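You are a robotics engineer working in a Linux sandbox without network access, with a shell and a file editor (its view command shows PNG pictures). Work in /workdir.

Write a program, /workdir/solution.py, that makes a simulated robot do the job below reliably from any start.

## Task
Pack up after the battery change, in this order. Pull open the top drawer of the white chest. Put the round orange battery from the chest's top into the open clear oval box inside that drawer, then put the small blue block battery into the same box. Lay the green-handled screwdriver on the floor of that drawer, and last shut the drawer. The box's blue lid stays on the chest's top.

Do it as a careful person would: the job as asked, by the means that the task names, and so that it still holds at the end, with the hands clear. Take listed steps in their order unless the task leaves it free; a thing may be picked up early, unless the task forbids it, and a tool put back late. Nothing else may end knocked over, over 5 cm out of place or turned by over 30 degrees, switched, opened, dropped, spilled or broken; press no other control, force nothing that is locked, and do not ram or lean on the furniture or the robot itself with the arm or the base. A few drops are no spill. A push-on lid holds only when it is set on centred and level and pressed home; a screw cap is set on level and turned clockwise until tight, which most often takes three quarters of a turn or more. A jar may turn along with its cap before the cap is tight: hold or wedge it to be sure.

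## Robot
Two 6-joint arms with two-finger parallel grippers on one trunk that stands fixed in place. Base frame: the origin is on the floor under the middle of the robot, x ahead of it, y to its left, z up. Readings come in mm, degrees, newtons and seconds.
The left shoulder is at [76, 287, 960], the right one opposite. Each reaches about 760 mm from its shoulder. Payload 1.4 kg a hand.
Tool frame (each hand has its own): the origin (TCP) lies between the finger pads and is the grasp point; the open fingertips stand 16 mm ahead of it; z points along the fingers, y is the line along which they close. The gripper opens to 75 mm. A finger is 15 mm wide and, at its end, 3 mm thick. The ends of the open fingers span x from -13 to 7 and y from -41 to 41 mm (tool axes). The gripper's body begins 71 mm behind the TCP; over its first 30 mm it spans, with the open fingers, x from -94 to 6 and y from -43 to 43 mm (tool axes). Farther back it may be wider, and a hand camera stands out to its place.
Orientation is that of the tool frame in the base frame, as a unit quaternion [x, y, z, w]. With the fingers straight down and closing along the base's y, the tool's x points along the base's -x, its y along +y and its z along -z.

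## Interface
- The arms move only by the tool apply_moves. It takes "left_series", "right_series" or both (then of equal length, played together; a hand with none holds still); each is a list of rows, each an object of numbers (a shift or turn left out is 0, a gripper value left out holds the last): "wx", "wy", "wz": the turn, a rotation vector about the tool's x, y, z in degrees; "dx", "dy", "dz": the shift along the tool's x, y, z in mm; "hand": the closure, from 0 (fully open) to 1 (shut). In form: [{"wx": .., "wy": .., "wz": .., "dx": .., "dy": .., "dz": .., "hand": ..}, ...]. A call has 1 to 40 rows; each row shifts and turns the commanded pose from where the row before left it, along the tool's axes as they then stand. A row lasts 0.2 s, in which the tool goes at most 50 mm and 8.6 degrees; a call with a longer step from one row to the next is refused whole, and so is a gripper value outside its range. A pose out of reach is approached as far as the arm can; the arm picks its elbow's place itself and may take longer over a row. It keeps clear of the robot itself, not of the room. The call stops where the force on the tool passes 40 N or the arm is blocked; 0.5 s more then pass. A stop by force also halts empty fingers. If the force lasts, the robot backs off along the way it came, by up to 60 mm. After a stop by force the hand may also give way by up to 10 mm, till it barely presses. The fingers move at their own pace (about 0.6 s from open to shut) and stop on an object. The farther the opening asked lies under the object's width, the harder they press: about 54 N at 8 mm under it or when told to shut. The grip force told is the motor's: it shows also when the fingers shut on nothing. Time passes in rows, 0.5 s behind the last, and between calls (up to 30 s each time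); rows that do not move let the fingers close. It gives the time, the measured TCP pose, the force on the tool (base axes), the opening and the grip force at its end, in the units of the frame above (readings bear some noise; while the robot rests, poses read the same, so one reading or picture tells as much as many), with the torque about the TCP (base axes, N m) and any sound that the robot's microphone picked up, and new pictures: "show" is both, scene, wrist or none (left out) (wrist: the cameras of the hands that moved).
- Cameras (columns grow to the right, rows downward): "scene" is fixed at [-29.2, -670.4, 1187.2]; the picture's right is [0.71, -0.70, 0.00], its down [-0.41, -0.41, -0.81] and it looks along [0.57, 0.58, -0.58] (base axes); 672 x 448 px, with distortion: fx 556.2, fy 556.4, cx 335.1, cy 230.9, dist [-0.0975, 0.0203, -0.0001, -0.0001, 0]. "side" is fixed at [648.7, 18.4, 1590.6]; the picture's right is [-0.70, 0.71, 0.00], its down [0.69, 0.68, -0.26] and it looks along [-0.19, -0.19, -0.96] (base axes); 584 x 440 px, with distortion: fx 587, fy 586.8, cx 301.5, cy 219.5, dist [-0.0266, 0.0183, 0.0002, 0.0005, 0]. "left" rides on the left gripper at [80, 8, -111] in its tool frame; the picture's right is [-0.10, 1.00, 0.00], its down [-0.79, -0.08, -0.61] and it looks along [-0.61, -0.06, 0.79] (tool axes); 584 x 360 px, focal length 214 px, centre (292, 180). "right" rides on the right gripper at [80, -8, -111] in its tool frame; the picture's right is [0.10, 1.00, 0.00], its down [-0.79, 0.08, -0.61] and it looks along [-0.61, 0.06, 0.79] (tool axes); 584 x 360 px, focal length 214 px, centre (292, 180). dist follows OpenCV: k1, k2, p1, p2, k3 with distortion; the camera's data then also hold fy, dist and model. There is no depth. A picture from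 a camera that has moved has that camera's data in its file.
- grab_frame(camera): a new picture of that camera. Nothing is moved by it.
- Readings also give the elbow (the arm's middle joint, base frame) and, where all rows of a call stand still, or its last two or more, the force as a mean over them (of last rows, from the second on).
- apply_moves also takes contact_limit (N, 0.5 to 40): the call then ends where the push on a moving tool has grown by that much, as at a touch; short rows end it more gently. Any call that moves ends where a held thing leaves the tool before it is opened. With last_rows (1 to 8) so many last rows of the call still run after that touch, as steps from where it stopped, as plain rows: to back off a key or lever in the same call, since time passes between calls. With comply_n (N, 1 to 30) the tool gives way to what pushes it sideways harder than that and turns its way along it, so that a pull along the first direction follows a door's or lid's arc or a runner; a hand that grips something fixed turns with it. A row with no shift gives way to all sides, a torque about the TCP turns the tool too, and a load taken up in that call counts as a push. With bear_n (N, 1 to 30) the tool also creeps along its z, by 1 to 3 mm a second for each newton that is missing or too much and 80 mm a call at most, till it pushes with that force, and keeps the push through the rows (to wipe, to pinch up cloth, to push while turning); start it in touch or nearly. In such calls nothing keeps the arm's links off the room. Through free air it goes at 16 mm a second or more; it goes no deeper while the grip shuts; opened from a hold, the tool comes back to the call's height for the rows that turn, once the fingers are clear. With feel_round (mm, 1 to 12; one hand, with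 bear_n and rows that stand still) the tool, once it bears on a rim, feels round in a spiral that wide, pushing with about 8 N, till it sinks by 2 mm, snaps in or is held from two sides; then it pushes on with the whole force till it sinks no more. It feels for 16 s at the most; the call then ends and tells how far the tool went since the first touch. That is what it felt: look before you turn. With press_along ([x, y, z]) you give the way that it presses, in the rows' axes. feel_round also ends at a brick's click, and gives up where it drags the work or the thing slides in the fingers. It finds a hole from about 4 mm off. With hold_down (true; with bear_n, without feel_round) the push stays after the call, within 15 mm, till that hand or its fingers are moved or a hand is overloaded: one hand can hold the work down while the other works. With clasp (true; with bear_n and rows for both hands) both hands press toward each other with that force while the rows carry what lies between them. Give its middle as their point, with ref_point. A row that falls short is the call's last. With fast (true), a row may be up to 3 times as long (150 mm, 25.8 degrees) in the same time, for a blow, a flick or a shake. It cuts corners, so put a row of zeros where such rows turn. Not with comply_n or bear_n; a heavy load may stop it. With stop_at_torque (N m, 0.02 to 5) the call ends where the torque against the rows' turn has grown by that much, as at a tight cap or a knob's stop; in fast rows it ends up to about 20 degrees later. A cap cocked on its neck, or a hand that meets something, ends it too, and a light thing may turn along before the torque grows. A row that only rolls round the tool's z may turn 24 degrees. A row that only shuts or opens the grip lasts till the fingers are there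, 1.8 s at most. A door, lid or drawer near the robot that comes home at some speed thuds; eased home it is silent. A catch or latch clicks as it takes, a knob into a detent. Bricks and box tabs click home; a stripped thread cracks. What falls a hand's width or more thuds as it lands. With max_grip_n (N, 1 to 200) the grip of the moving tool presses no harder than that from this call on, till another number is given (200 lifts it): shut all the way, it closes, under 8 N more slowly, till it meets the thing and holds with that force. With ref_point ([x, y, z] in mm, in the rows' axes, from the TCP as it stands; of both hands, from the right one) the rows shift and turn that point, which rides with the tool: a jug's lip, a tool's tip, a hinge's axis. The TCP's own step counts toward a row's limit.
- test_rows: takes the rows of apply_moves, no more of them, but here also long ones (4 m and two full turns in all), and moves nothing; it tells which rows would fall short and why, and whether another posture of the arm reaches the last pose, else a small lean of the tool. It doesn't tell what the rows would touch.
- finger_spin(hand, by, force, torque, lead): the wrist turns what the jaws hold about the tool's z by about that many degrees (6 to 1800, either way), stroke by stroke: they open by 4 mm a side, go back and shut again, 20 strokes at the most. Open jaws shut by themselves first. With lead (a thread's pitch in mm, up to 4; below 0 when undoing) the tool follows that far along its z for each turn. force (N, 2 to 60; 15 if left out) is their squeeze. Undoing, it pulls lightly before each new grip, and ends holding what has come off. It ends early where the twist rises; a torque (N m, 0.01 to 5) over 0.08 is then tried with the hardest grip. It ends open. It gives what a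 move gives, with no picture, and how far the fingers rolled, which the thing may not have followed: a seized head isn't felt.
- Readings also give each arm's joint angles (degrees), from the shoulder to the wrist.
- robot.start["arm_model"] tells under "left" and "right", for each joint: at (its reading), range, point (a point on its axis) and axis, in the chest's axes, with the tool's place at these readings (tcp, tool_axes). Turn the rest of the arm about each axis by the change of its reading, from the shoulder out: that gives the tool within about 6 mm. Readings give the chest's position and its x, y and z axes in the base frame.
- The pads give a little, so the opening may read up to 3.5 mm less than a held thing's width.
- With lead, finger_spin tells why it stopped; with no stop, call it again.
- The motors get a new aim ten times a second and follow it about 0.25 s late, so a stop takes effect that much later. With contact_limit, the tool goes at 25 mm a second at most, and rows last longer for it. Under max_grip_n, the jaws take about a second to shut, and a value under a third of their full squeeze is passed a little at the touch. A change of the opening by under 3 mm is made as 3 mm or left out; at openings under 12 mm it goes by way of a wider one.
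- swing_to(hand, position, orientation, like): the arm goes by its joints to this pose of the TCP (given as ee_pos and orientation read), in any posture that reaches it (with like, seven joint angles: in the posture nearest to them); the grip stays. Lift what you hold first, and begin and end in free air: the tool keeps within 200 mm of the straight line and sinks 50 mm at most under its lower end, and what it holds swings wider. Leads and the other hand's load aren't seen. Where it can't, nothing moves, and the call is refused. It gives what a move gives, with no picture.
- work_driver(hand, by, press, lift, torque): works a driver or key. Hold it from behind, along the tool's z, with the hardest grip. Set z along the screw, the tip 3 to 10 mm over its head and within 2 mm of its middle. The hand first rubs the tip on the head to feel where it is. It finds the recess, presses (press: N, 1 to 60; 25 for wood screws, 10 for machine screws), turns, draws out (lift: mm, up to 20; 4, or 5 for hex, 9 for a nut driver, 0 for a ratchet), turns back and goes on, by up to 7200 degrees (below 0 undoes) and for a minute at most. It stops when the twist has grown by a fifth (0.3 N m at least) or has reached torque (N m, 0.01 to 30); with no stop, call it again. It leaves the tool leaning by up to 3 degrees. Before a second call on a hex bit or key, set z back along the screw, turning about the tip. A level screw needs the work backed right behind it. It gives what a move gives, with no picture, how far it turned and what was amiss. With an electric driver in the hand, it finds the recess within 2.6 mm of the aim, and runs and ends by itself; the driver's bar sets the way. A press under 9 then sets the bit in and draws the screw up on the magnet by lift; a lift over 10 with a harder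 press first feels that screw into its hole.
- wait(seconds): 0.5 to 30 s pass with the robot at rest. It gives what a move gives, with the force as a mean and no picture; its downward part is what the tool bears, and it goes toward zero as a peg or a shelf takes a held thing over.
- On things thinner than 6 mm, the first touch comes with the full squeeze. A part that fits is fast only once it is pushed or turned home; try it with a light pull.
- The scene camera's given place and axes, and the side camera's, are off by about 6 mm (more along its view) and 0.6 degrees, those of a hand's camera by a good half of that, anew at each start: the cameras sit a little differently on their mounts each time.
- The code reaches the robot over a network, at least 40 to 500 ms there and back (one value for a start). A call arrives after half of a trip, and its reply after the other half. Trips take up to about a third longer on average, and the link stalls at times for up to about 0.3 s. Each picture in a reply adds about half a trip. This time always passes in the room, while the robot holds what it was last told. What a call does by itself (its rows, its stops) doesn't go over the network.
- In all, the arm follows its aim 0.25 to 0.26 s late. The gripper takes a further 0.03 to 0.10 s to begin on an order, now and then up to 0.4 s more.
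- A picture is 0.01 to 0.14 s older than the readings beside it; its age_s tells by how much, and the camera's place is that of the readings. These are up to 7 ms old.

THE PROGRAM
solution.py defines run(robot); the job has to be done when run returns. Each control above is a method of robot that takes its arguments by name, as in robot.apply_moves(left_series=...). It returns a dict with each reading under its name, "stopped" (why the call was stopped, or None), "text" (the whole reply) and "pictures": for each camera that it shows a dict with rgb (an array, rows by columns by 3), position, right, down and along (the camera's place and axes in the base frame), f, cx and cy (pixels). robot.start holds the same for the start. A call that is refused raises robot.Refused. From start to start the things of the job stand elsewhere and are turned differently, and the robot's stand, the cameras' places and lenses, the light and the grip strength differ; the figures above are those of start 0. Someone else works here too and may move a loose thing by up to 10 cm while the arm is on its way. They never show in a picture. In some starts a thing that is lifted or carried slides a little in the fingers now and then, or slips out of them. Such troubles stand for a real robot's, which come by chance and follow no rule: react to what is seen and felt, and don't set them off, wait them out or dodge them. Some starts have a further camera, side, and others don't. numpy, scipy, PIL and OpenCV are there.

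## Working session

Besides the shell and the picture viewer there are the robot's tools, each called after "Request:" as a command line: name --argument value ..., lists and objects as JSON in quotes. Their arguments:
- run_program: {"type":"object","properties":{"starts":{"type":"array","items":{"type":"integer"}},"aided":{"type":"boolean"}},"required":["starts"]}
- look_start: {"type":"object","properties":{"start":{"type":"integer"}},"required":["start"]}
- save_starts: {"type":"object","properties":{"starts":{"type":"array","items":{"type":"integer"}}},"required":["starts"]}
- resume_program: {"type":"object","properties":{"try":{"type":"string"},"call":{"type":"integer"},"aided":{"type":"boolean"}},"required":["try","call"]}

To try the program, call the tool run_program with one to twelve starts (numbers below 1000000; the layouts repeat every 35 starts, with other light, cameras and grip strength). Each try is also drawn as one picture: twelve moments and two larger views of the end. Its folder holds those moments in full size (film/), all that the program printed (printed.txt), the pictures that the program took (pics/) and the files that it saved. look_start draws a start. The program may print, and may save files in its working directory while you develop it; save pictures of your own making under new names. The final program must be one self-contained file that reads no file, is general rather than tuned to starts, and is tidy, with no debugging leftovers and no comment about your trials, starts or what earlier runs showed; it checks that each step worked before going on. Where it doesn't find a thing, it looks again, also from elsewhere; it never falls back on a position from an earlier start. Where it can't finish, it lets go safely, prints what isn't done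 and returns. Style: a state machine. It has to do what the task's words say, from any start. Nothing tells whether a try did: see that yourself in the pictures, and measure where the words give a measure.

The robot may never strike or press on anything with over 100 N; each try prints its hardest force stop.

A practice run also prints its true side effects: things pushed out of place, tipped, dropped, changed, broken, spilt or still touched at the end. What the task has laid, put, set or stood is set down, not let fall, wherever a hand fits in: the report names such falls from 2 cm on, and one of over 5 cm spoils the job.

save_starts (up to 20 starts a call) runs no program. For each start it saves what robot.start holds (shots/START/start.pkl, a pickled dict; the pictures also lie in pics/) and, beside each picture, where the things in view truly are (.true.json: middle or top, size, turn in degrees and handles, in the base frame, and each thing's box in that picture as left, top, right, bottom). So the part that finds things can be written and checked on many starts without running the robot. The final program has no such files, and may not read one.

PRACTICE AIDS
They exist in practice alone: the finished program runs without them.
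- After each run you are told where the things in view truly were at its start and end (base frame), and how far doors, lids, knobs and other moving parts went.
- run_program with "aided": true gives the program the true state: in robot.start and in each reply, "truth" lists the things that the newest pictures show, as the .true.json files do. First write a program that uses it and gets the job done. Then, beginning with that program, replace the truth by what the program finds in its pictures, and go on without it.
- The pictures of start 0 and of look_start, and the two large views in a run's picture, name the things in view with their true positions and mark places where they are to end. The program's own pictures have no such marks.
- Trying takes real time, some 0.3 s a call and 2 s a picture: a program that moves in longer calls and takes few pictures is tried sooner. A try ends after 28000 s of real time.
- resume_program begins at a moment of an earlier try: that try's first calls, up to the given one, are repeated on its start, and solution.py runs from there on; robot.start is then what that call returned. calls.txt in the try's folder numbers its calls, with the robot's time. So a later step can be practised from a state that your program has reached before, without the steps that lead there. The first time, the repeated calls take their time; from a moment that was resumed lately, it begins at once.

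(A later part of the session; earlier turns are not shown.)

```bash
cd /workdir && cat src/f_things.py
```

```text
# ---------------------------------------------------------------- finding the things

def ring(x, radius, n=14):
    a = np.linspace(0, 2 * np.pi, n, endpoint=False)
    return np.stack([np.full(n, float(x)), radius * np.cos(a), radius * np.sin(a)], -1)


def rod(*stations):
    """Convex parts of a round body along x, from (x, radius) stations."""
    return [np.vstack([ring(*a), ring(*b)]) for a, b in zip(stations, stations[1:])]


def beads(low, high, radius, ys=(0,)):
    return [(x, y, 0, radius) for x in line([low], [high], max(radius, 6))[:, 0] for y in ys]


class Thing:
    """A loose thing. Its frame lies in the middle of its coloured part, with x along its length."""

    def __init__(self, name, colour, parts, spheres, spans=(), rests=((0, 0),), bare_ends=(), balance=0.0):
        self.name, self.colour, self.parts, self.bare_ends = name, colour, parts, bare_ends
        self.spans, self.balance = spans, balance   # its width in the jaws along each axis; where its weight sits
        self.points = np.vstack(parts)
        self.size = np.ptp(self.points, axis=0)
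        self.spheres = np.array(spheres, np.float32)
        self.rests = [turn(1, pitch) @ turn(0, roll) for roll, pitch in rests]
        self.place = None
        self.doubt = np.inf                      # how far the place may be off

    def spheres_at(self, place):
        return np.hstack([place.outward(self.spheres[:, :3]), self.spheres[:, 3:]])

    def lying_in(self, hold):
        """The upward way, in the tool frame, once the thing lies flat with the fingers above it."""
        long = np.argmax(np.where(np.abs(hold.R[1]) < 0.7, self.spans, 0))
        up = unit(np.cross(hold.R[:, long], [0, 1.0, 0]))
        return up * -np.sign(up[2])

    def distance(self, points):
        local = self.place.inward(points)
        gap = box_distance(local, (self.spheres[:, :3] - self.spheres[:, 3:]).min(0), (self.spheres[:, :3] + self.spheres[:, 3:]).max(0))
        near = gap < 12
        gap[near] = (np.linalg.norm(local[near][:, None] - self.spheres[:, :3], axis=-1) - self.spheres[:, 3]).min(-1)
        return gap

    def paint(self, view, place, corner, shape):
        """How much of each pixel of a window would show the thing's colour."""
        def fill(points, value):
            pixels = np.clip((view.project(place.outward(points)) - corner + 0.5) * 3 - 0.5, -2000, 2000)
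            cv2.fillConvexPoly(canvas, cv2.convexHull(np.rint(pixels * 16).astype(np.int32)), value, cv2.LINE_8, 4)

        canvas = np.zeros((3 * shape[0], 3 * shape[1]), np.uint8)
        for part in self.parts:
            fill(part, 255)
        eye = place.inward(view.frame.origin)[0]
        for end in self.bare_ends:
            if eye / end[0, 0] > 1:
                fill(end, 0)
        return cv2.resize(canvas, shape[::-1], interpolation=cv2.INTER_AREA) / np.float32(255)

    def fit(self, view, world, place_of, starts, trusted=False):
        """Fits the coloured outline: (values, agreement from 0 to 1, share of the outline that is in view).

        A trusted first start is only given up for values that agree clearly better.
        """
        first, steps = place_of(starts[0]), np.array([4.0, 4, 8])
        reach = np.linalg.norm(self.size) / 2 + 12
        around = view.project(first.origin + reach * np.vstack([np.eye(3), -np.eye(3)]) @ view.frame.R.T)
        low, high = np.floor(around.min(0)).clip(-60).astype(int), np.ceil(around.max(0)).clip(max=760).astype(int)
        if (high - low).min() < 4:
            return starts[0], 0.0, 0.0
        pixels = np.stack(np.meshgrid(np.arange(low[0], high[0]), np.arange(low[1], high[1])), -1).astype(float)
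        eye, depth = view.frame.origin, view.depth(first.origin)
        depths = np.clip(view.depth(view.on_level(pixels, first.origin[2])), 0.6 * depth, depth)
        free = view.usable(pixels, 0) & in_sight(eye, eye + view.rays(pixels) * depths[..., None], world)
        tint = view.sample(view.tint(self.colour), pixels)
        full = np.percentile(tint[tint > 0.4], 70) if (tint > 0.4).any() else 1.0
        seen = np.clip((cv2.morphologyEx(tint, cv2.MORPH_CLOSE, np.ones((3, 3))) / full - 0.3) / 0.4, 0, 1) * free

        def misfit(values):
            drawn = self.paint(view, place_of(values), low, seen.shape) * free
            held = 0.004 * trusted * (((values - starts[0]) / steps) ** 2).sum()
            return ((drawn - seen) ** 2).sum() / ((drawn ** 2).sum() + (seen ** 2).sum() + 1) + held

        values = min(starts, key=misfit)
        for scale in (1, 0.4):
            simplex = np.vstack([values, values + scale * np.diag(steps)])
            result = minimize(misfit, values, method="Nelder-Mead", options=dict(initial_simplex=simplex, xatol=0.25, fatol=1e-3, maxfev=70))
            values = result.x
        if trusted and misfit(starts[0]) < misfit(values) + 0.16:
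            values = starts[0]
        drawn = self.paint(view, place_of(values), low, seen.shape)
        return values, 1 - misfit(values), (drawn * free).sum() / (drawn.sum() + 1e-6)

    def sight(self, view, world):
        """Looks for the thing on the chest's top and in the drawer: (place, doubt) or None."""
        mask = cv2.morphologyEx(((view.tint(self.colour) > 0.45) & (view.hidden == 0)).astype(np.uint8), cv2.MORPH_CLOSE, np.ones((3, 3)))
        count, labels, stats, middles = cv2.connectedComponentsWithStats(mask)
        best = None
        for k in sorted(range(1, count), key=lambda n: -stats[n, 4])[:6]:
            ground = ground_under(view, middles[k], self.size[2] / 2, world)
            if ground is None or stats[k, 4] < 12:
                continue
            for n, rest in enumerate(self.rests):
                z = ground - (self.points @ rest.T)[:, 2].min()
                middle = view.on_level(middles[k], z)
                grain = view.depth(middle) / view.focal[0]
                if not 0.12 < stats[k, 4] * grain ** 2 / (self.size[0] * self.size[1]) < 5:
                    continue

                def place_of(values):
                    return Frame((values[0], values[1], z), turn(2, values[2]) @ rest)

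                starts = [np.array([*middle[:2], yaw]) for yaw in range(0, 180, 12)]
                values, agreement, shown = self.fit(view, world, place_of, starts)
                merit = agreement - 0.06 * (n > 0)
                lies = ground != TOP or (abs(values[0]) < HALF_WIDTH - 3 and -3 < values[1] < DEPTH - 3)
                if lies and agreement > 0.72 and shown > 0.4 and (best is None or merit > best[0]):
                    slant = max(-unit(middle - view.frame.origin)[2], 0.15)
                    best = merit, place_of(values), (0.5 + grain) / slant * (1 + 8 * (1 - shown) + 10 * max(0.9 - agreement, 0))
                if agreement > 0.95:
                    break
        return best and best[1:]

    def update(self, view, world):
        """Takes what a view shows of the thing. True if it was seen."""
        sighting = self.sight(view, world) if view.sure else None
        if sighting is None or sighting[1] > 9:
            return False
        place, doubt = sighting
        if self.place is None or doubt < 1.5 * self.doubt or np.linalg.norm(place.origin - self.place.origin) > 2 * doubt + 3:
            if self.place is not None and self.place.R[:2, 1] @ place.R[:2, 1] < 0:
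                place = Frame(place.origin, turn(2, 180) @ place.R)
            self.place, self.doubt = self.aligned(place, view, world), doubt
        return True

    def aligned(self, place, view, world):
        return place

    def glimpse(self, view, world):
        """Where a patch of the thing's colour shows inside the box, however the thing lies there, or None."""
        pixels = np.argwhere((view.tint(self.colour) > 0.45) & (view.hidden == 0))[:, ::-1]
        spots = view.on_level(pixels, FLOOR + 12)
        spots = spots[(oval_distance(world.box.inward(spots), BOX_LENGTH, BOX_WIDTH) < -2) & in_sight(view.frame.origin, spots, world)]
        if view.sure and len(spots) > 8 and (view.depth(spots) ** 2).sum() / view.focal.prod() > 100:
            return np.median(spots, 0)
        return None

    def fit_hold(self, view, world, tool, hold):
        """How the thing sits between the fingers: as the view shows it, or as before if it shows too little."""
        def hold_of(values):
            return Frame(hold.origin + [values[0], 0, values[1]], turn(1, values[2]) @ hold.R)

        starts = np.stack(combos((0, -10, 10), (0, -8, 8), (0, -20, 20, -40, 40)), -1)
        values, agreement, shown = self.fit(view, world, lambda values: tool.carrying(hold_of(values)), starts, True)
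        return hold_of(values) if agreement > 0.8 and shown > 0.4 else hold


class Screwdriver(Thing):
    """Its x points from the handle to the tip."""

    def __init__(self):
        super().__init__("screwdriver", GREEN, rod((-39, 6), (-35, 9), (39, 8.5)), beads(-31, 33, 9) + beads(44, 128, 3),
                         (170, 18, 18), balance=12.0)
        self.vote = 0.0

    def aligned(self, place, view, world):
        """Turns the frame round if the thin shaft shows at the handle's other end."""
        def shaft(sign):
            points = place.outward(line([sign * 47, 0, 0], [sign * 120, 0, 0], 4))
            points = points[view.shows(points, world)]
            if len(points) < 5:
                return 0.06
            pixels, normals, _ = edge_motion(view, points, place.R[:, 0], np.zeros((len(points), 1, 3)))
            gap = 1.5 + 3 * view.focal[0] / view.depth(points).mean()
            offsets = np.arange(-1.2, 1.3, 0.2)[:, None, None] * gap + np.array([-gap, 0, gap])[:, None]
            a, b, c = np.moveaxis(view.sample(view.log, pixels[:, None, None] + offsets * normals[:, None, None])[..., 0], -1, 0)
            ridge = np.maximum(np.minimum(a, c) - b, b - np.maximum(a, c)).clip(0, 0.3)
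            return ndimage.maximum_filter1d(ridge, 3, axis=1).mean(0).max()

        vote = shaft(1) - shaft(-1)
        if self.place is not None and abs(self.place.R[:, 0] @ place.R[:, 0]) > 0.9:
            vote += 0.7 * self.vote * np.sign(self.place.R[:, 0] @ place.R[:, 0])
        self.vote = abs(vote)
        return place if vote > 0 else place.carrying(level(0, 0, 0, 180))


def known_things():
    block = np.stack(combos((-22.3, 22.3), (-13, 13), (-8.7, 8.7)), -1)
    lid = np.vstack([oval_points(189, 102.6, (-5.5, 0), 10), oval_points(182.5, 96, (5.5,), 10)])
    return {"cell": Thing("orange battery", ORANGE, rod((-20.5, 7.1), (20.5, 7.1)), beads(-21, 21, 7.1), (50, 14.2, 14.2),
                          bare_ends=(ring(-20.5, 7.1), ring(20.5, 7.1))),
            "block": Thing("blue battery", BLUE, [block], beads(-17, 17, 8.8, (-5.5, 5.5)), (48, 26, 17.5),
                           ((0, 0), (90, 0), (0, 90))),
            "driver": Screwdriver(),
            "lid": Thing("blue lid", NAVY, [lid], [(*p, 7) for w in (90, 62, 34, 6) for p in oval_points(86 + w, w, (0,), w // 7 + 2)]
                         + beads(-43, 43, 7, (-44, -30, -15, 0, 15, 30, 44)))}


def ground_under(view, pixel, height, world):
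    """The level of what a thing seen at this pixel lies on: the chest's top, the drawer's floor, or None."""
    if view.rays(pixel)[2] > -0.1:
        return None
    x, y, _ = view.on_level(pixel, TOP + height)
    if view.frame.origin[2] > TOP + 25 and abs(x) < HALF_WIDTH + 15 and -15 < y < DEPTH + 15:
        return TOP
    spot = view.on_level(pixel, FLOOR + height)
    inside = abs(spot[0]) < INNER_HALF + 3 and INNER_FRONT - 3 < spot[1] + world.opening < INNER_BACK + 3
    return FLOOR if inside and in_sight(view.frame.origin, spot, world) else None


BOX_RINGS = ((BOX_TOP, 183.5, 95.6, 1.0), (FLOOR + 1, 176.5, 86.6, 0.5))     # level, length, width, weight


def find_box(views, world):
    """Finds the clear box by the faint edges of its rim and foot: (place, score, score of the next best place)."""
    step, bins = 2.0, 24
    xs = np.arange(-INNER_HALF, INNER_HALF + 1, step)
    ys = np.arange(INNER_FRONT, INNER_BACK + 1, step) - world.opening
    maps = np.zeros((2, bins, len(xs), len(ys)), np.float32)
    for view in views:
        soft = cv2.GaussianBlur(view.log, (0, 0), 0.7)
        slopes = [cv2.Sobel(soft, cv2.CV_32F, *axis)[..., ::2] / 8 for axis in ((1, 0), (0, 1))]
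        for k, (z, _, _, weight) in enumerate(BOX_RINGS):
            points = np.stack(np.meshgrid(xs, ys, [z], indexing="ij"), -1)[:, :, 0]
            pixels, shown = view.project(points), view.shows(points, world)
            if shown.sum() < 200:
                continue
            gx, gy = [view.sample(s, pixels) for s in slopes]
            noise = np.median(np.hypot(gx, gy)[shown], 0) * 1.5 + [0.002, 0.0015]
            ex, ey = [view.project(points + e) - pixels for e in np.eye(3)[:2]]
            for n, (c, s, _) in enumerate(heading(np.arange(bins) * 180 / bins)):
                t = unit(c * ex + s * ey).astype(np.float32)
                across, along = np.abs(gx * t[..., 1:] - gy * t[..., :1]), np.abs(gx * t[..., :1] + gy * t[..., 1:])
                edge = ((np.maximum(across - 1.5 * along, 0) / noise) ** 2).sum(-1)
                edge = edge / (1 + edge) * shown
                usual = cv2.GaussianBlur(edge, (0, 0), 6) / (cv2.GaussianBlur(shown.astype(np.float32), (0, 0), 6) + 1e-3)
                maps[k, n] += weight * (edge - usual) * shown

    def outline(yaw):
        rings = [turn(2, yaw) @ np.vstack([oval_points(length, width, (0,), 19)] + [line([-35, y, 0], [35, y, 0], 12) for y in (-width / 2, width / 2)]).T
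                 for _, length, width, _ in BOX_RINGS]
        directions = yaw + np.r_[np.tile(np.linspace(0, 180, 19), 2), np.zeros(14)]
        return np.array(rings)[:, :2] / step, np.rint(directions * bins / 180).astype(int) % bins

    def merit(values):
        rings, directions = outline(values[2])
        middle = (values[:2] - [xs[0], ys[0]]) / step
        return sum(ndimage.map_coordinates(m, np.vstack([directions, r + middle[:, None]]), order=1).sum() for m, r in zip(maps, rings))

    guesses = []
    for yaw in np.arange(0, 180, 3.0):
        rings, directions = outline(yaw)
        rings = np.rint(rings).astype(int)
        a, b = np.abs(rings).max((0, 2))
        votes = sum(m[n, a + i:len(xs) - a + i, b + j:len(ys) - b + j] for m, r in zip(maps, rings) for n, i, j in zip(directions, *r))
        for _ in range(2):
            i, j = np.unravel_index(np.argmax(votes), votes.shape)
            guesses.append((votes[i, j], np.array([xs[a + i], ys[b + j], yaw])))
            votes[max(i - 10, 0):i + 11, max(j - 10, 0):j + 11] = -1e3
    start = max(guesses, key=lambda g: g[0])[1]
    result = minimize(lambda v: -merit(v), start, method="Nelder-Mead",
                      options=dict(initial_simplex=np.vstack([start, start + 1.5 * np.eye(3)]), xatol=0.1, fatol=0.01))
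    rival = max(score for score, g in guesses if np.linalg.norm(g[:2] - start[:2]) > 25 or abs(wrap(g[2] - start[2], 180)) > 25)
    return level(*result.x[:2], FLOOR, result.x[2]), -result.fun, rival


def find_clutter(views, world):
    """Spots of the drawer's floor where something dark lies."""
    xs, ys = np.arange(24 - INNER_HALF, INNER_HALF - 23, 4), np.arange(INNER_FRONT + 24, INNER_BACK - 23, 4) - world.opening
    points = np.stack(np.meshgrid(xs, ys, [FLOOR + 8], indexing="ij"), -1)[:, :, 0]
    seen, dark = np.zeros((2, len(xs), len(ys)))
    for view in views:
        shown, light = view.shows(points, world), view.sample(view.log, view.project(points))[..., 0]
        if shown.sum() > 400:
            seen += shown
            dark += shown & (light < np.percentile(light[shown], 15) - 0.3)
    return points[ndimage.binary_opening(dark > 0.45 * seen, np.ones((2, 2)))]
```

```bash
cd /workdir && cat src/g_plan.py
```

```text
# ---------------------------------------------------------------- choosing poses

HANDLE_JAWS = 30.0
HOVER = 50.0
UNFIT = 300.0                                    # plans that cost this much can't be carried out
DOWN = turn(1, 180)


def search(arm, propose, ranges, width, load=None, least=4.0, plenty=12.0, near=None, **context):
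    """The cheapest of the proposed tool poses that the arm can take and leave again, or None.

    propose turns rows of values into arrays, among them cost, p, R and the way out. With near, an earlier
    plan, only poses close to that one are tried.
    """
    def strain(room, needed, enough):
        return 2 * np.maximum(enough - room, 0) + (room < needed) * (UNFIT + 3 * (needed - room))

    low, high = np.array(ranges, float).T
    plenty += 5 * min(arm.knocks, 3)
    if near is None:
        values = arm.rng.uniform(low, high, (5000, len(low)))
    else:
        values = np.clip(near.values + arm.rng.normal(size=(300, len(low))) * (high - low) * np.linspace(0, 0.03, 300)[:, None], low, high)
    for spread in (0.08, 0.05, 0.03, 0.015, 0.008, 0) if near is None else (0.01, 0.005, 0):
        options = propose(values)
        stops = options["p"][:, None] + np.linspace(0, 1, 5)[:, None] * options["way"][:, None]
        q, reserve = arm.solve(stops, options["R"][:, None])
        bound = options["cost"] + strain(reserve.min(1), 1.5, 12)
        if near is not None:
            bound += np.linalg.norm(spin_of(near.R.T @ options["R"]), axis=1)
        if bound.min() > UNFIT + 120:
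            return None
        total = np.full(len(bound), np.inf)
        for chunk in np.array_split(np.argsort(bound)[:1200], 8):
            room, own = np.full((2, len(chunk)), 1e3)
            for k in (0, 4, 2, 1, 3) if options["way"].any() else (0,):
                keep = bound[chunk] + np.maximum(strain(room, least, plenty), strain(own, 6, 16)) < total.min() + 15
                chunk, room, own = chunk[keep], room[keep], own[keep]
                if len(chunk):
                    room, own = np.minimum((room, own), arm.clearance(q[chunk, k], width, load, arm.other.rest, **context))
            total[chunk] = bound[chunk] + np.maximum(strain(room, least, plenty), strain(own, 6, 16))
        order = np.argsort(total)[:min(20, np.isfinite(total).sum())]
        if not len(order):
            return None
        parents = np.tile(values[order], (400 // len(order), 1))
        noise = arm.rng.normal(size=parents.shape) * (high - low) * spread * arm.rng.random((len(parents), 1))
        plan = SimpleNamespace(**{key: rows[order[0]] for key, rows in options.items()})
        plan.arm, plan.cost, plan.values, plan.width = arm, total[order[0]], values[order[0]], width
        if plan.cost > UNFIT + 2000 * spread:
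            break
        values = np.vstack([values[order], np.clip(parents + noise, low, high)])
    return plan if plan.cost < UNFIT else None


def cheapest(plans):
    return min((plan for plan in plans if plan is not None), key=lambda plan: plan.cost, default=None)


def lacking(value, needed):
    """The cost of a value that falls short of what is needed."""
    return (value < needed) * (UNFIT + 3 * (needed - value))


def tipped(toward, tilt, yaw):
    """A tool that points down, turned by yaw and then tilted toward a heading."""
    return turn(2, toward) @ turn(1, -tilt) @ turn(2, yaw - toward) @ DOWN


def plan_view(arm, targets, distance, earlier=(), least=28.0):
    """A pose from which the hand's camera sees these points, from elsewhere than the earlier eyes."""
    middle = targets.mean(0)

    def propose(values):
        toward, tilt, yaw, ahead, aside, away = values.T
        R = tipped(toward, tilt, yaw)
        sight = (R @ unit(np.stack([ahead, aside, np.ones_like(aside)], -1))[..., None])[..., 0]
        eye = middle - away[:, None] * sight
        local = (targets - eye[:, None]) @ (R @ arm.mount.R)
        u, v = np.abs(local[..., 0]) / np.maximum(local[..., 2], 1), local[..., 1] / np.maximum(local[..., 2], 1)
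        seen = (u < 1.15) & (np.abs(v) < 0.72) & ((v < -0.16) | (u > v + 0.5)) & in_sight(eye[:, None], targets, arm.world)
        p = eye - R @ arm.mount.origin
        cost = 120 * (1 - seen.mean(1)) + 40 * np.abs(np.log(away / distance)) + 70 * (1 + sight[:, 2])
        cost += 0.08 * np.abs((arm.solve(p, R)[0] - arm.q) * JOINT_COST).max(1) + lacking(100 * seen.mean(1), 20)
        if arm.held:
            cost += 80 * ~arm.world.caught(p) + np.maximum(p[:, 2] - TOP - 90, 0)
        for old in earlier:
            cost += 0.4 * np.maximum(130 - np.linalg.norm(eye - old, axis=1), 0)
        return dict(cost=cost, p=p, R=R, way=0 * p)

    ranges = (-180, 180), (0, 75), (-180, 180), (-0.6, -0.15), (-0.6, 0.6), (0.7 * distance, 2.4 * distance)
    return search(arm, propose, ranges, arm.width, arm.load, least, least + 12)


def widest_opening(world):
    """How far the drawer may come out before it nears its stop or the robot's column."""
    outline = np.vstack([line([-HALF_WIDTH, 0, 500], [HALF_WIDTH, 0, 500], 8), line([-68, -39, 492], [68, -39, 492], 8)])
    openings = np.arange(0, TRAVEL - 2, 2.0)
    room = body_distance(world.robot.inward(outline - openings[:, None, None] * [0, 1, 0])).min(1)
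    return float(openings[np.minimum.accumulate(room) >= 16].max(initial=0))


def plan_stroke(arm, goal):
    """The hold on the handle that takes the drawer best toward the goal, or None."""
    world = arm.world
    tilt, lean, flip, twist, offset = combos(range(15, 71, 5), range(-60, 61, 10), (0, 180), (-12, 0, 12), (-25, 0, 25))
    R = turn(0, 180 + tilt) @ turn(1, lean) @ turn(2, flip + twist)
    comfort = np.abs(tilt - 40) + 0.4 * np.abs(lean) + 1.2 * np.abs(twist) + 0.5 * np.abs(offset)
    least = np.full(len(R), 20.0)

    def fits(keep, d, back):
        q, reserve = arm.solve(handle_point(offset[keep], d) - back * R[keep, :, 2], R[keep])
        keep, q, reserve = keep[reserve > 3], q[reserve > 3], reserve[reserve > 3]
        if not len(keep):
            return keep
        room, own = arm.clearance(q, HANDLE_JAWS, None, arm.other.rest, skip=[world.box], opening=d, handle=False)
        least[keep] = np.minimum.reduce([least[keep], reserve, own, room + 6])
        return keep[(room > 6) & (own > 6)]

    keep = fits(fits(np.arange(len(R)), world.opening, 0), world.opening, 40)
    keep = keep[np.argsort(comfort[keep])[::max(1, len(keep) // 500)]]
    plans = []
    for d in line([world.opening], [goal], 20)[1:, 0]:
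        keep = fits(keep, d, 0)
        ends = fits(keep, d, 32)
        if len(ends):
            cost = comfort[ends] + 3 * (20 - least[ends]) + (60 + abs(goal - d) if abs(goal - d) > 1 else 0)
            k = ends[np.argmin(cost)]
            plans.append(SimpleNamespace(arm=arm, cost=cost.min(), offset=offset[k], R=R[k], end=d))
    return cheapest(plans)


def plan_grasp(arm, thing, style, near=None):
    """A grasp that closes along one of the thing's axes, or None. Shutting askew, the fingers turn the thing."""
    axis, flip, tilts, askew = style
    place = thing.place
    closing = unit(place.R[:, axis] * [1, 1, 0]) * flip
    frame = np.column_stack([np.cross(closing, -UP), closing, -UP])
    extent = np.ptp(thing.points @ place.R.T @ frame, axis=0)
    width = float(min(thing.spans[axis] + (56 if askew else 24), FULL_OPEN))
    ground = place.origin[2] - extent[2] / 2
    fingers = hand_spheres(width)
    fingers = fingers[fingers[:, 3] < 2, :3]
    tip, steps = np.array([0, 0, TIP]), np.arange(-40, 41, 1.0)
    play = min(extent[0] / 2 + 4, 25) if extent[0] > 20 else 3

    def propose(values):
        tilt, lean, twist, along, sideways = values.T
        aligned, own = frame @ turn(2, twist) @ turn(0, lean), turn(1, tilt)
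        R = aligned @ own
        depth = (extent[2] / 2 - 1 + ((fingers - tip) @ R[:, 2, :, None])[..., 0].min(1)) / -aligned[:, 2, 2]
        x, _, z = np.moveaxis(tip + np.stack(np.broadcast_arrays(steps, 0, -depth[:, None]), -1) @ own, -1, 0)
        on_pad = (x < 5) & (z < TIP) & (z > -4) & (x > -7 - 0.85 * (TIP - z))
        middle = (on_pad * steps).sum(1) / np.maximum(on_pad.sum(1), 1)
        bite = depth + np.maximum(-5 * own[:, 0, 2], 7 * own[:, 0, 2])
        cos, sin = heading(twist).T[:2]
        pad, body = on_pad.sum(1) / 2 / cos, extent[0] / 2 - extent[1] / 2 * np.abs(sin / cos)
        first, last = np.maximum(-pad, -along - body), np.minimum(pad, body - along)     # the stretch between the pads
        overlap = (last - first) * cos
        offset = np.stack([-middle, -0.7 * (first + last) * sin, depth], -1)
        p = place.origin + along[:, None] * frame[:, 0] + (aligned @ offset[..., None])[..., 0] - R @ tip
        centre = tip - (np.stack([along - middle, 0 * depth, depth], -1)[:, None] @ own)[:, 0]
        cost = 0.15 * np.abs(tilt) + 0.6 * np.abs(lean) + 0.02 * twist ** 2 + 0.4 * np.abs(along - thing.balance * frame[:, 0] @ place.R[:, 0])
        cost += 5 * np.maximum(5 - bite, 0) + lacking(bite, 2.5) + 3 * np.maximum(14 - overlap, 0) + lacking(overlap, 6)
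        return dict(cost=cost, p=p, R=R, way=HOVER * unit(UP - sideways[:, None] * R[:, :, 2]), centre=centre,
                    turned=np.swapaxes(own, 1, 2) @ frame.T @ place.R)

    twist = 58 if askew else 30 if extent[0] > 20 else 18
    plan = search(arm, propose, (tilts, (-16, 16), (-twist, twist), (-play, play), (0, 2)), width, near=near, ground=ground, skip=[thing])
    if plan is not None:
        plan.hold, plan.axis, plan.style = Frame(plan.centre, plan.turned), axis, style
    return plan


def release_width(thing, hold):
    return float(thing.spans[np.argmax(np.abs(hold.R[1]))] + 6)


def plan_into_box(arm, thing, hold, near=None):
    """A pose that holds the thing as low in the box as the hand can go, or None."""
    world, box, width = arm.world, arm.world.box, release_width(thing, hold)
    load = thing.spheres_at(hold)
    spheres = np.vstack([hand_spheres(width), load])
    margin = np.r_[np.full(len(spheres) - len(load), 6.0 + 2 * min(arm.knocks, 3)), np.full(len(load), 8.0)] + spheres[:, 3]
    inside = [other for other in world.things.values() if other is not thing and other.place is not None and world.in_box(other)]
    beneath = np.vstack([np.zeros((0, 4))] + [other.spheres_at(other.place) for other in inside])

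    def propose(values):
        toward, tilt, yaw, along, across, slant, rise = values.T
        R = tipped(toward, tilt, yaw)
        p = box.outward(np.stack([along, across, 0 * along], -1)) * [1, 1, 0] - R @ hold.origin
        points = (p[:, None] + spheres[:, :3] @ np.swapaxes(R, 1, 2)).astype(np.float32)
        wall = oval_distance(box.inward(points), BOX_LENGTH, BOX_WIDTH)
        depth = (BOX_TOP - BOX_FLOOR) * np.clip((-wall - 2 - margin) / 3, 0, 1)
        lowest = np.where(wall > margin + 6, FLOOR + margin, BOX_TOP + margin - depth * 2)
        lowest = np.maximum(lowest, BOX_FLOOR + 1 + spheres[:, 3])
        for *spot, radius in beneath:
            over = np.hypot(points[..., 0] - spot[0], points[..., 1] - spot[1]) < spheres[:, 3] + radius
            lowest = np.where(over, np.maximum(lowest, spot[2] + radius + 2 + spheres[:, 3]), lowest)
        height = (lowest - points[..., 2]).max(1) + rise
        fall = height - BOX_FLOOR - thing.size.min() / 2
        out = unit(UP - slant[:, None] * R[:, :, 2])
        way = out * (np.maximum(BOX_TOP + 18 - height - (points[..., 2] - spheres[:, 3]).min(1), 15) / out[:, 2])[:, None]
        cost = 0.5 * fall + 0.1 * tilt + 2 * slant + 2 * np.maximum(height - BOX_TOP - 5, 0) + lacking(BOX_TOP + 22 - height, 0)
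        cost += lacking(-(wall + margin)[:, -len(load):].max(1), 0)
        return dict(cost=cost, p=p + height[:, None] * UP, R=R, way=way, fall=fall)

    ranges = (-180, 180), (0, 70), (-180, 180), (-78, 78), (-32, 32), (0, 3), (0, 60)
    return search(arm, propose, ranges, width, load, near=near, skip=[thing, *inside])


def plan_lay(arm, thing, hold, ground, rate, near=None):
    """A pose that lays the thing on the chest's top or the drawer's floor where rate(places, axes) is low, or None."""
    world, width = arm.world, release_width(thing, hold) + 6
    load = thing.spheres_at(hold)
    fingers = hand_spheres(width)
    fingers = fingers[fingers[:, 3] < 2, :3]
    closing = np.array([0, 1.0, 0])
    lying = thing.lying_in(hold)
    tilted = np.array([np.cross(closing, -lying), closing, -lying])
    if ground == TOP:
        area = (-HALF_WIDTH + 40, HALF_WIDTH - 40), (25, DEPTH / 2)
    else:
        area = (-INNER_HALF, INNER_HALF), (INNER_FRONT - world.opening, 20)

    def propose(values):
        x, y, yaw, lean, slant = values.T
        R = turn(2, yaw) @ DOWN @ turn(0, lean) @ tilted
        heights = np.hstack([R[:, 2] @ fingers.T - 0.5, R[:, 2] @ load[:, :3].T - load[:, 3]])
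        p = np.stack([x, y, 0 * x], -1) - R @ hold.origin
        p[:, 2] = ground - heights.min(1)
        fall = heights[:, len(fingers):].min(1) - heights.min(1)
        points = p[:, None] + load[:, :3] @ np.swapaxes(R, 1, 2)
        raised = points + (ground + 40 - points[..., 2:]) * UP
        room = (np.minimum(world.fixed_distance(raised), world.loose_distance(points, [thing])) - load[:, 3]).min(1)
        if len(world.clutter) and ground != TOP:
            room = np.minimum(room, cdist(points[:, ::2].reshape(-1, 3), world.clutter).min(1).reshape(len(p), -1).min(1) - 10)
        out = unit(UP - slant[:, None] * R[:, :, 2])
        cost = rate(p + R @ hold.origin, R @ hold.R) + 0.3 * np.abs(lean) + 1.5 * fall + 2 * slant + lacking(-fall, -14)
        cost += 1.5 * np.maximum(22 - room, 0) + lacking(room, 7) + UNFIT * ~world.caught(points * [1, ground == TOP, 1] - (ground != TOP) * np.array([0, 1, 0])).all(1)
        return dict(cost=cost, p=p, R=R, way=out * ((45 if ground == TOP else BOX_TOP + 25 - FLOOR) / out[:, 2:]), fall=fall)

    return search(arm, propose, (*area, (-180, 180), (-50, 50), (0, 2)), width, load, 5.0, 14.0, near, ground=ground, skip=[thing])
```

```bash
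cd /workdir && cat src/h_job.py src/x_dev.py; cat au.sh
```

```text
# ---------------------------------------------------------------- the job

RELAY = 55.0                                     # the cost of setting a thing down and taking it again
TOP_SPOTS = np.stack(combos((-HALF_WIDTH, 0, HALF_WIDTH), (0, DEPTH / 2, DEPTH), [TOP]), -1)


def around(point):
    return point + 30 * heading([0, 90, 180, 270])


class Job:
    """The state machine. Each state does one step, checks it, and gives the next state."""

    def __init__(self, robot):
        self.robot, self.world = robot, World()
        self.world.things = known_things()
        self.arms = {side: Arm(robot, side, self.world) for side in SIDES}
        self.arms["left"].other, self.arms["right"].other = self.arms["right"], self.arms["left"]
        self.eyes = Eyes(robot, self.world, self.arms)
        self.todo = [self.world.things[key] for key in ("cell", "block", "driver")]
        self.visits = Counter()
        self.surveyed = self.opened = self.box_found = self.shut = False
        self.plan = None
        self.laid = None                         # the thing that was last let go at the place where it belongs
        self.way_out = None                      # the arm and the pose that takes it back into free air

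    def work(self):
        for arm in self.arms.values():
            arm.start_anew()
        state = self.decide
        while state is not None:
            self.visits[state.__name__, len(self.todo)] += 1
            if self.visits[state.__name__, len(self.todo)] > (40 if state == self.decide else 9):
                state = self.give_up
            try:
                state = state()
            except (Trouble, self.robot.Refused) as trouble:
                print(f"{state.__name__}: {trouble}")
                state = None if state == self.give_up else self.recover
        for what in self.undone():
            print("Not done:", what)

    def undone(self):
        steps = ["the drawer is not opened"] * (not self.opened)
        return steps + [f"the {thing.name} is not put away" for thing in self.todo] + ["the drawer is not shut"] * (not self.shut)

    # ---- looking

    def look(self, name):
        """Takes a picture and what it shows of the loose things."""
        view = self.eyes.look(name)
        held = [arm.held for arm in self.arms.values()]
        view.things = [thing for thing in self.world.things.values() if thing not in held and thing.update(view, self.world)]
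        return view

    def tour(self, arm, targets, distance, count, least=28.0):
        """Views of these points from the arm's camera, each from another place."""
        eyes = []
        for _ in range(0 if arm.other.held else count):
            plan = plan_view(arm, targets, distance, eyes, least)
            if plan is None:
                return
            arm.other.park()
            eyes.append(plan.p + plan.R @ arm.mount.origin)
            try:
                arm.travel(arm.solve(plan.p, plan.R)[0], margin=least - 3)
            except NoWay:
                continue
            yield self.look(arm.side)

    def by_nearness(self, point):
        return sorted(self.arms.values(), key=lambda arm: np.linalg.norm(arm.base.outward(arm_base(arm.side)) - point))

    def drawer_spots(self, z):
        return np.stack(combos((-130, 0, 130), np.linspace(INNER_FRONT + 50 - self.world.opening, 0, 3), [z]), -1)

    def spot(self, thing, targets, distance):
        """Whether a hand's camera finds the thing among these points."""
        tours = (self.tour(arm, targets, distance, 2) for arm in self.by_nearness(targets.mean(0)))
        return any(thing in view.things for tour in tours for view in tour)

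    def locate(self, thing):
        """Looks for a thing where it was last seen, then all over the top and the drawer. True if it is found."""
        if any(thing in self.look(name).things and thing.doubt < 5 for name in self.eyes.fixed):
            return True
        regions = [(TOP_SPOTS * [0.8, 0.7, 1], 330), (self.drawer_spots(FLOOR + 20), 330)]
        if thing.place is not None:
            regions.insert(0, (around(thing.place.origin), 230))
        return any(self.spot(thing, *region) for region in regions)

    # ---- states

    def decide(self):
        if self.world.robot is None:
            return self.find_chest
        if not self.surveyed:
            return self.survey
        if not self.todo:
            return self.finish if self.shut else self.shut_drawer
        if not self.opened:
            return self.open_drawer
        if not self.box_found:
            return self.find_the_box
        if any(arm.held for arm in self.arms.values()):
            return self.deliver
        return self.confirm if self.laid else self.choose_grasp

    def find_chest(self):
        attempt = self.visits["find_chest", len(self.todo)]
        views = {name: self.eyes.view(name, self.robot.start["pictures"][name] if attempt == 1 else None) for name in self.eyes.fixed}
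        if attempt > 2:
            arm, toward = self.arms[SIDES[attempt % 2]], 35 * (attempt // 2 - 2.5)
            arm.other.park()
            arm.travel(np.array([toward, 10, 95, 30, 90, 0]))
            views[arm.side] = self.eyes.view(arm.side)
        found = self.eyes.find_chest(views)
        for arm in self.arms.values():
            arm.park()
        if not found:
            raise Trouble("the chest is not in view")
        return self.decide

    def survey(self):
        """Shows each hand's camera the whole top, which tells how its arm truly stands."""
        for name in self.eyes.fixed:
            self.look(name)
        for arm in self.by_nearness(handle_point(0))[::-1]:
            sure = 0
            for view in self.tour(arm, TOP_SPOTS, 420, 4, 50):
                sure += view.sure
                if sure == 2:
                    break
        if min(arm.doubt() for arm in self.arms.values()) > 8:
            raise Trouble("the hands' cameras don't show the chest")
        self.surveyed = True
        return self.decide

    def open_drawer(self):
        goal = widest_opening(self.world)
        self.stroke(goal)
        self.opened = self.world.opening > goal - 8 * self.visits["open_drawer", len(self.todo)]
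        return self.decide

    def find_the_box(self):
        """Gathers views of the drawer until one place for the box stands out, or bears out where it was."""
        world = self.world
        views = [self.look(name) for name in self.eyes.fixed]
        for arm in 2 * self.by_nearness(self.drawer_spots(BOX_TOP).mean(0)):
            views += self.tour(arm, self.drawer_spots(BOX_TOP - 30), 260, 3, 45)
            views = [view for view in views if view.sure]
            place, score, rival = find_box(views, world)
            if score > 25 and (self.is_box_near(place) or score - rival > min(0.35 * rival, 6 * np.sqrt(len(views)))):
                world.box, world.clutter, self.box_found = place, find_clutter(views, world), True
                return self.decide
        raise Trouble("the clear box doesn't show in the drawer")

    def choose_grasp(self):
        thing = self.todo[0]
        if not self.locate(thing):
            thing.place = None
            raise Trouble(f"the {thing.name} is nowhere to be seen")
        away = self.is_away(thing)
        self.plan = None if away and self.world.in_box(thing) else self.best_grasp(thing)
        if self.plan is not None:
            return self.pick
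        if not away:
            raise Trouble(f"no hand can take the {thing.name} where it lies")
        self.todo.pop(0)
        return self.decide

    def pick(self):
        plan, thing = self.plan, self.todo[0]
        arm, expected = plan.arm, thing.place
        eye = plan.p + plan.way + plan.R @ arm.mount.origin
        in_view = unit(eye - expected.origin)[2] > 0.5 and self.visits["pick", len(self.todo)] < 4
        thing.doubt = max(thing.doubt, 4)
        if not in_view and not any(thing in view.things for view in self.tour(arm, around(expected.origin), 170, 3)):
            raise Trouble(f"the {thing.name} is not where it was")
        arm.other.park()
        arm.grip(plan.width)
        arm.travel(arm.solve(plan.p + plan.way, plan.R)[0])
        for share in (1.0, 0.35):
            self.way_out = arm, plan.p + plan.way, plan.R
            arm.slide(plan.p + share * plan.way, plan.R, contact_limit=TOUCH)
            if in_view:
                thing.doubt = max(thing.doubt, 3)
            if thing not in self.look(arm.side).things and in_view and share == 1:
                raise Trouble(f"the {thing.name} is not where it was")
            if np.linalg.norm(thing.place.origin - expected.origin) > 18 or np.linalg.norm(spin_of(thing.place.R.T @ expected.R)) > 20:
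                raise Trouble(f"the {thing.name} lies differently now")
            plan = plan_grasp(arm, thing, plan.style, near=plan)
            if plan is None:
                raise Trouble(f"the hand doesn't fit around the {thing.name}")
        arm.ease(plan.p + 0.2 * plan.way, plan.R)
        arm.ease(plan.p, plan.R, 6, 7)
        arm.grip(*np.arange(plan.width - 3.5, thing.spans[plan.axis] - 1, -3.5), 0)
        if not -5.5 < arm.width - thing.spans[plan.axis] < 6:
            arm.grip(plan.width)
            raise Trouble(f"the fingers missed the {thing.name}")
        arm.held, arm.hold, thing.place = thing, plan.hold, None
        self.leave()
        return self.deliver

    def deliver(self):
        arm = next(arm for arm in self.arms.values() if arm.held)
        thing = arm.held
        if not self.plan.relay and self.put(arm, self.planner(thing)):
            self.laid = thing
        elif not self.put(arm, self.plan.relay or self.relay_to(arm)):
            raise Trouble(f"there is no place for the {thing.name}")
        return self.decide

    def confirm(self):
        """Sees whether the thing that was let go lies where it belongs."""
        thing, self.laid = self.laid, None
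        boxed, expected = self.planner(thing) is plan_into_box, thing.place

        def views():
            yield from map(self.look, [self.plan.arm.side, *self.eyes.fixed])
            yield from self.tour(self.plan.arm, around(expected.origin), 230, 3)

        for view in views():
            spot = thing.glimpse(view, self.world) if boxed and thing not in view.things else None
            if spot is not None:
                thing.place = Frame(spot, expected.R)
            if spot is not None or thing in view.things:
                break
        else:
            self.locate(thing)
        self.box_found = not boxed
        if self.is_away(thing):
            self.todo.pop(0)
        return self.decide

    def shut_drawer(self):
        self.stroke(0.0)
        self.shut = self.world.opening < min(2 + self.visits["shut_drawer", 0], 5)
        return self.decide

    def finish(self):
        for arm in self.arms.values():
            arm.park()
        print("Both batteries are in the box, the screwdriver is in the drawer, and the drawer is shut.")

    def recover(self):
        self.leave()
        return self.decide

    def give_up(self):
        self.leave()
        for arm in self.arms.values():
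            if arm.held:
                self.put(arm, self.relay_to(arm))
        for arm in self.arms.values():
            arm.park()

    # ---- parts of steps

    def leave(self):
        """Takes the hand back into free air the way it came."""
        if self.way_out is not None:
            (arm, p, R), self.way_out = self.way_out, None
            arm.slide(p, R)

    def check_hold(self, arm):
        """Makes sure that the thing is still in the hand, and sees how it sits there."""
        view = self.look(arm.side)
        arm.read(self.robot.wait(seconds=0.5))
        arm.check_load()
        arm.hold = arm.held.fit_hold(view, self.world, view.frame.carrying(arm.mount.inverse()), arm.hold)
        return view

    def is_box_near(self, place):
        box = self.world.box
        return box is not None and np.linalg.norm(place.origin - box.origin) < 10 and abs(wrap(place.yaw - box.yaw, 180)) < 10

    def check_box(self, view):
        """Makes sure that the box still stands where it was found."""
        place, score, rival = find_box([view], self.world)
        if view.sure and score > max(15, 1.3 * rival) and not self.is_box_near(place):
            self.box_found = False
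            raise Trouble("the clear box has been moved")

    def put(self, arm, planner):
        """Sets the held thing down where the planner says. False if that finds no place for it."""
        thing = arm.held
        self.check_hold(arm)
        plan = planner(arm, thing, arm.hold)
        if plan is None:
            return False
        arm.travel(arm.solve(plan.p + plan.way, plan.R)[0], 28)
        view = self.check_hold(arm)
        if planner is plan_into_box:
            self.check_box(view)
        plan = planner(arm, thing, arm.hold, near=plan)
        if plan is None:
            raise Trouble(f"the {thing.name} doesn't fit in this way")
        self.way_out = arm, plan.p + plan.way, plan.R
        for share in (1.0, 0.4):
            arm.ease(plan.p + share * plan.way, plan.R)
        arm.ease(plan.p, plan.R, 8, 15)
        place = arm.tool().carrying(arm.hold)
        arm.held, thing.place, thing.doubt = None, Frame(place.origin - plan.fall * UP, place.R), np.inf
        arm.grip(plan.width)
        self.leave()
        return True

    def is_away(self, thing):
        world = self.world
        if thing is world.things["driver"]:
            return thing.place.origin[2] < FLOOR + 20 and not world.in_box(thing)
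        return world.in_box(thing)

    def planner(self, thing):
        if thing is not self.world.things["driver"]:
            return plan_into_box
        return lambda arm, thing, hold, near=None: plan_lay(arm, thing, hold, FLOOR, lambda places, axes: 0.05 * np.maximum(places[:, 1] + 80, 0), near)

    def relay_to(self, taker):
        def rate(places, axes):
            cost = np.full(len(places), UNFIT)
            for flip in (1, -1):
                closing = flip * unit(np.cross(UP, axes[..., 0]) + 1e-6)
                frame = np.stack([np.cross(closing, -UP), closing, -UP + 0 * closing], -1)
                for tilt in (-48, -40, -30, -15, 0):
                    reserve = taker.solve(places + 5 * UP, frame @ turn(1, tilt))[1]
                    cost = np.minimum(cost, 0.15 * abs(tilt) + np.maximum(20 - reserve, 0))
            return cost + 0.5 * np.maximum(50 - places[:, 1], 0)

        return lambda arm, thing, hold, near=None: plan_lay(arm, thing, hold, TOP, rate, near)

    def best_grasp(self, thing):
        """The grasp that brings the thing to its place best, straight away or by way of the chest's top."""
        planner = self.planner(thing)
        arms = [arm for arm in self.arms.values() if arm.doubt() < 10]
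        axes = sorted((k for k in range(3) if abs(thing.place.R[2, k]) < 0.5 and thing.spans[k] < 56), key=lambda k: thing.spans[k])
        bins = ((-76, -22), (-22, 45)) if planner is plan_into_box else ((-76, -38), (-38, -22), (-22, -8), (-8, 45))
        grasps = []
        for axis, askew in [(axis, False) for axis in axes] + [(axes[0], True)]:
            if not any(grasp.cost < 25 for grasp in grasps):
                styles = [(axis, flip, tilts, askew) for flip in (1, -1) for tilts in bins]
                grasps += filter(None, [plan_grasp(arm, thing, style) for arm in arms for style in styles])
        grasps.sort(key=lambda grasp: grasp.cost)
        holds = [Frame((0, 0, 10), turn(1, 35) @ DOWN @ turn(2, yaw)) for yaw in (0, 180)]
        ideal = cheapest(planner(arm, thing, hold) for arm in arms for hold in holds)
        best = None
        for grasp in grasps:
            if best is not None and grasp.cost + (ideal.cost - 5 if ideal else 0) > best.total:
                break
            put = planner(grasp.arm, thing, grasp.hold)
            grasp.relay, grasp.total = None, grasp.cost + put.cost if put else np.inf
            if ideal is not None and grasp.total > grasp.cost + ideal.cost + RELAY:
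                put = self.relay_to(ideal.arm)(grasp.arm, thing, grasp.hold)
                if put is not None and grasp.total > grasp.cost + ideal.cost + put.cost + RELAY:
                    grasp.relay, grasp.total = self.relay_to(ideal.arm), grasp.cost + ideal.cost + put.cost + RELAY
            if grasp.total < (best.total if best else np.inf):
                best = grasp
        return best

    def stroke(self, goal):
        """Takes the handle, moves the drawer as far toward the goal as one hold allows, and lets go."""
        world = self.world
        plan = cheapest(plan_stroke(arm, goal) for arm in self.arms.values() if arm.doubt() < 10)
        if plan is None:
            raise Trouble("no hand can reach the drawer's handle")
        arm, R = plan.arm, plan.R

        def short_of_handle(back):
            return handle_point(plan.offset, world.opening) - back * R[:, 2]

        arm.other.park()
        arm.grip(HANDLE_JAWS)
        arm.travel(arm.solve(short_of_handle(40), R)[0])
        self.look(arm.side)
        self.way_out = arm, short_of_handle(36), R
        arm.ease(short_of_handle(28), R)
        self.look(arm.side)
        arm.ease(short_of_handle(0), R, 8, 8)
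        arm.grip(0)
        try:
            if not 6 < arm.width < 15:
                raise Trouble("the fingers missed the handle")
            start, first = arm.tool(), world.opening
            moving = arm.slide(start.origin + [0, first - plan.end, 0], start.R, 14)
            for _ in range(6):
                world.move_drawer(max(first + start.origin[1] - arm.tool().origin[1], 0))
                left = world.opening - plan.end
                if not moving or abs(left) < 3:
                    break
                moving = arm.urge([0, np.clip(left, -15, 15), 0])
            if plan.end == 0 and moving:
                arm.urge([0, 14, 0], contact_limit=14)
                world.move_drawer(max(first + start.origin[1] - arm.tool().origin[1], 0))
            if arm.width < 5:
                world.doubt = 30.0
        finally:
            arm.relax()
            arm.grip(HANDLE_JAWS)
            self.way_out = arm, arm.tool().origin - 32 * R[:, 2], R
        self.leave()
        self.look(arm.side)
        for name in self.eyes.fixed:
            self.look(name)


def run(robot):
    Job(robot).work()


# ================================================================ development only
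import pickle, time, traceback
np.set_printoptions(precision=1, suppress=True, linewidth=200)
LOG = []; SNAPS = []
import builtins, io, types
TRACE = open('trace.txt', 'w')
def print(*a, **k):
    k.pop('file', None); builtins.print(*a, file=TRACE, **k); TRACE.flush()
    if not str(a[0]).startswith((' ', '[', 'lag', 'Both')): builtins.print(str(ncall()), *a)
class Snap(pickle.Pickler):
    def persistent_id(s, o):
        if isinstance(o, type) and globals().get(o.__name__) is o and o.__name__ in ('Job', 'Arm', 'World', 'Eyes', 'Thing', 'Screwdriver', 'Frame', 'View'): return o.__name__
        if isinstance(o, Recorder) or isinstance(o, View) or (isinstance(o, (types.FunctionType, types.MethodType)) and (getattr(o, '__module__', '') == __name__ or '<' in o.__qualname__)): return 'none'
def snap(job, tag):
    b = io.BytesIO(); replies = {a: a.reply for a in job.arms.values()}
    for a in replies: a.reply = {'stopped': None}
    try: Snap(b).dump(job)
    except Exception as e: print('  snap failed', e)
    for a, r in replies.items(): a.reply = r
    SNAPS.append((ncall(), tag, b.getvalue()))
class Recorder:
    def __init__(s, robot):
        s.robot, s.start, s.Refused, s.calls, s.truth = robot, robot.start, robot.Refused, [], {}
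        s.keep('start', {}, robot.start)
    def keep(s, name, kw, r):
        for t in r.get('truth', []): s.truth[t['name']] = t
        r = dict(r); r['pictures'] = {k: dict(p, rgb=cv2.imencode('.png', p['rgb'])[1]) for k, p in (r.get('pictures') or {}).items()}
        s.calls.append((name, kw, r))
    def __getattr__(s, name):
        def call(**kw):
            r = getattr(s.robot, name)(**kw); s.keep(name, kw, r)
            if r.get('stopped') or 'out of reach' in r.get('text', ''): print('   !!', len(s.calls) - 1, name, r.get('stopped'), r['text'][:260].replace('\n', ' '))
            return r
        return call
def traced(cls, name, after=None, before=None):
    f = getattr(cls, name) if isinstance(cls, type) else cls[name]
    def g(*a, **k):
        if before: before(*a, **k)
        r = f(*a, **k)
        if after: after(r, *a, **k)
        return r
    g.__name__ = name
    if isinstance(cls, type): setattr(cls, name, g)
    else: cls[name] = g
def pl(p): return p and f"{p.arm.side} cost {p.cost:.0f} {getattr(p,'values','')} p {getattr(p,'p','')} fall {getattr(p,'fall',0):.0f}"
REC = None; T0 = time.time()
def ncall(): return len(REC.calls) - 1
for n in ('find_chest', 'survey', 'open_drawer', 'find_the_box', 'choose_grasp', 'pick', 'deliver', 'confirm', 'shut_drawer', 'finish', 'recover', 'give_up'):
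    traced(Job, n, before=lambda j, n=n: snap(j, n) or print(f'[{ncall()}] {n} {j.todo[0].name if j.todo else ""} cpu {time.process_time():.0f}'))
def after_look(v, j, name):
    a = j.arms.get(name); W = j.world
    print(f'   look {ncall()} {name} {"sure" if v.sure else "UNSURE"} {getattr(v,"support",0):.2f} open {W.opening:.1f}', f'doubt {a.doubt():.1f}' if a else '', *[f'{t.name[:6]} {t.place.origin} {t.place.yaw:.0f} ±{t.doubt:.1f};' for t in v.things if t.name != 'blue lid'])
    LOG.append(dict(call=ncall(), cam=name, frame=(v.frame.origin, v.frame.R), hidden=np.packbits(v.hidden), white=j.eyes.white[name], opening=W.opening, sure=v.sure,
        robot=(W.robot.origin, W.robot.R), box=W.box and (W.box.origin, W.box.R), things={k: (t.place.origin, t.place.R) for k, t in W.things.items() if t.place is not None},
        truth=dict(REC.truth), held=a and a.held and (a.held.name, a.hold.origin, a.hold.R), mount=a and (a.mount.origin, a.mount.R), width=a and a.width))
traced(Job, 'look', after_look)
traced(Job, 'best_grasp', lambda p, j, t: print('   grasp', pl(p), p and ('axis', p.axis, 'total', round(p.total), 'relay' if p.relay else '')))
traced(Arm, 'ease', lambda r, a, p, R, *x, **k: print(f'   trim {ncall()} {a.tool().origin - p} at {p}'))
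traced(Arm, 'grip', lambda r, a, *w: print(f'   grip {ncall()} {w[-1]:.0f} -> {a.width:.1f} tool {a.tool().origin}'))
traced(Arm, 'urge', lambda r, a, *x, **k: print(f'   urge {ncall()} {x[0]} {r} tool {a.tool().origin} F {np.array(a.reply[a.side + "_wrist_force"])}'))
traced(Thing, 'fit', lambda r, t, *a: setattr(t, 'last_fit', r))
traced(Thing, 'fit_hold', lambda r, t, v, w, tool, h: print(f'   hold {h.origin} -> {r.origin} turn {spin_of(r.R @ h.R.T)[1]:.1f} shown {t.last_fit[2]:.2f} agree {t.last_fit[1]:.2f}'))
traced(globals(), 'find_box', lambda r, *a, **k: print(f'   box {r[0].origin} {r[0].yaw:.1f} score {r[1]:.0f} rival {r[2]:.0f}'))
traced(globals(), 'plan_stroke', lambda r, a, g: print('   stroke', a.side, r and (round(r.cost), r.offset, r.R[:, 2].round(2).tolist(), r.end)))
for n in ('plan_into_box', 'plan_lay', 'plan_grasp'):
    traced(globals(), n, lambda r, *a, n=n, **k: (k.get('near') or (n == 'plan_lay' and a[-1] is not None and len(a) > 5)) and print('   ', n, pl(r)))
traced(Arm, 'route', lambda r, a, goal, *x: setattr(a, 'last_goal', goal) or (r is None and print('   no route', a.side, a.q, goal, x)))
def run(robot):
    global REC
    REC = Recorder(robot); job = None
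    try:
        job = Job(REC); job.work()
    except Exception:
        print('CRASH', traceback.format_exc())
    finally:
        if job: print('lag cpu', time.process_time())
        pickle.dump(dict(calls=REC.calls, log=LOG, snaps=SNAPS), open('rec.pkl', 'wb'))
#!/bin/bash
export OMP_NUM_THREADS=1 OPENBLAS_NUM_THREADS=1
python audit.py "$@" | grep -v -E 'row [12] .*changed by as much' | sed -E 's/apply_moves stopped in//; s/zinc- z4[0-9]+ in; block z4[0-9]+ in; cross z434 out/OK/; s/unsure 0 //; s/relay 0 //; s/stops 0 //; s/noroute 0 //' | cut -c1-200
```

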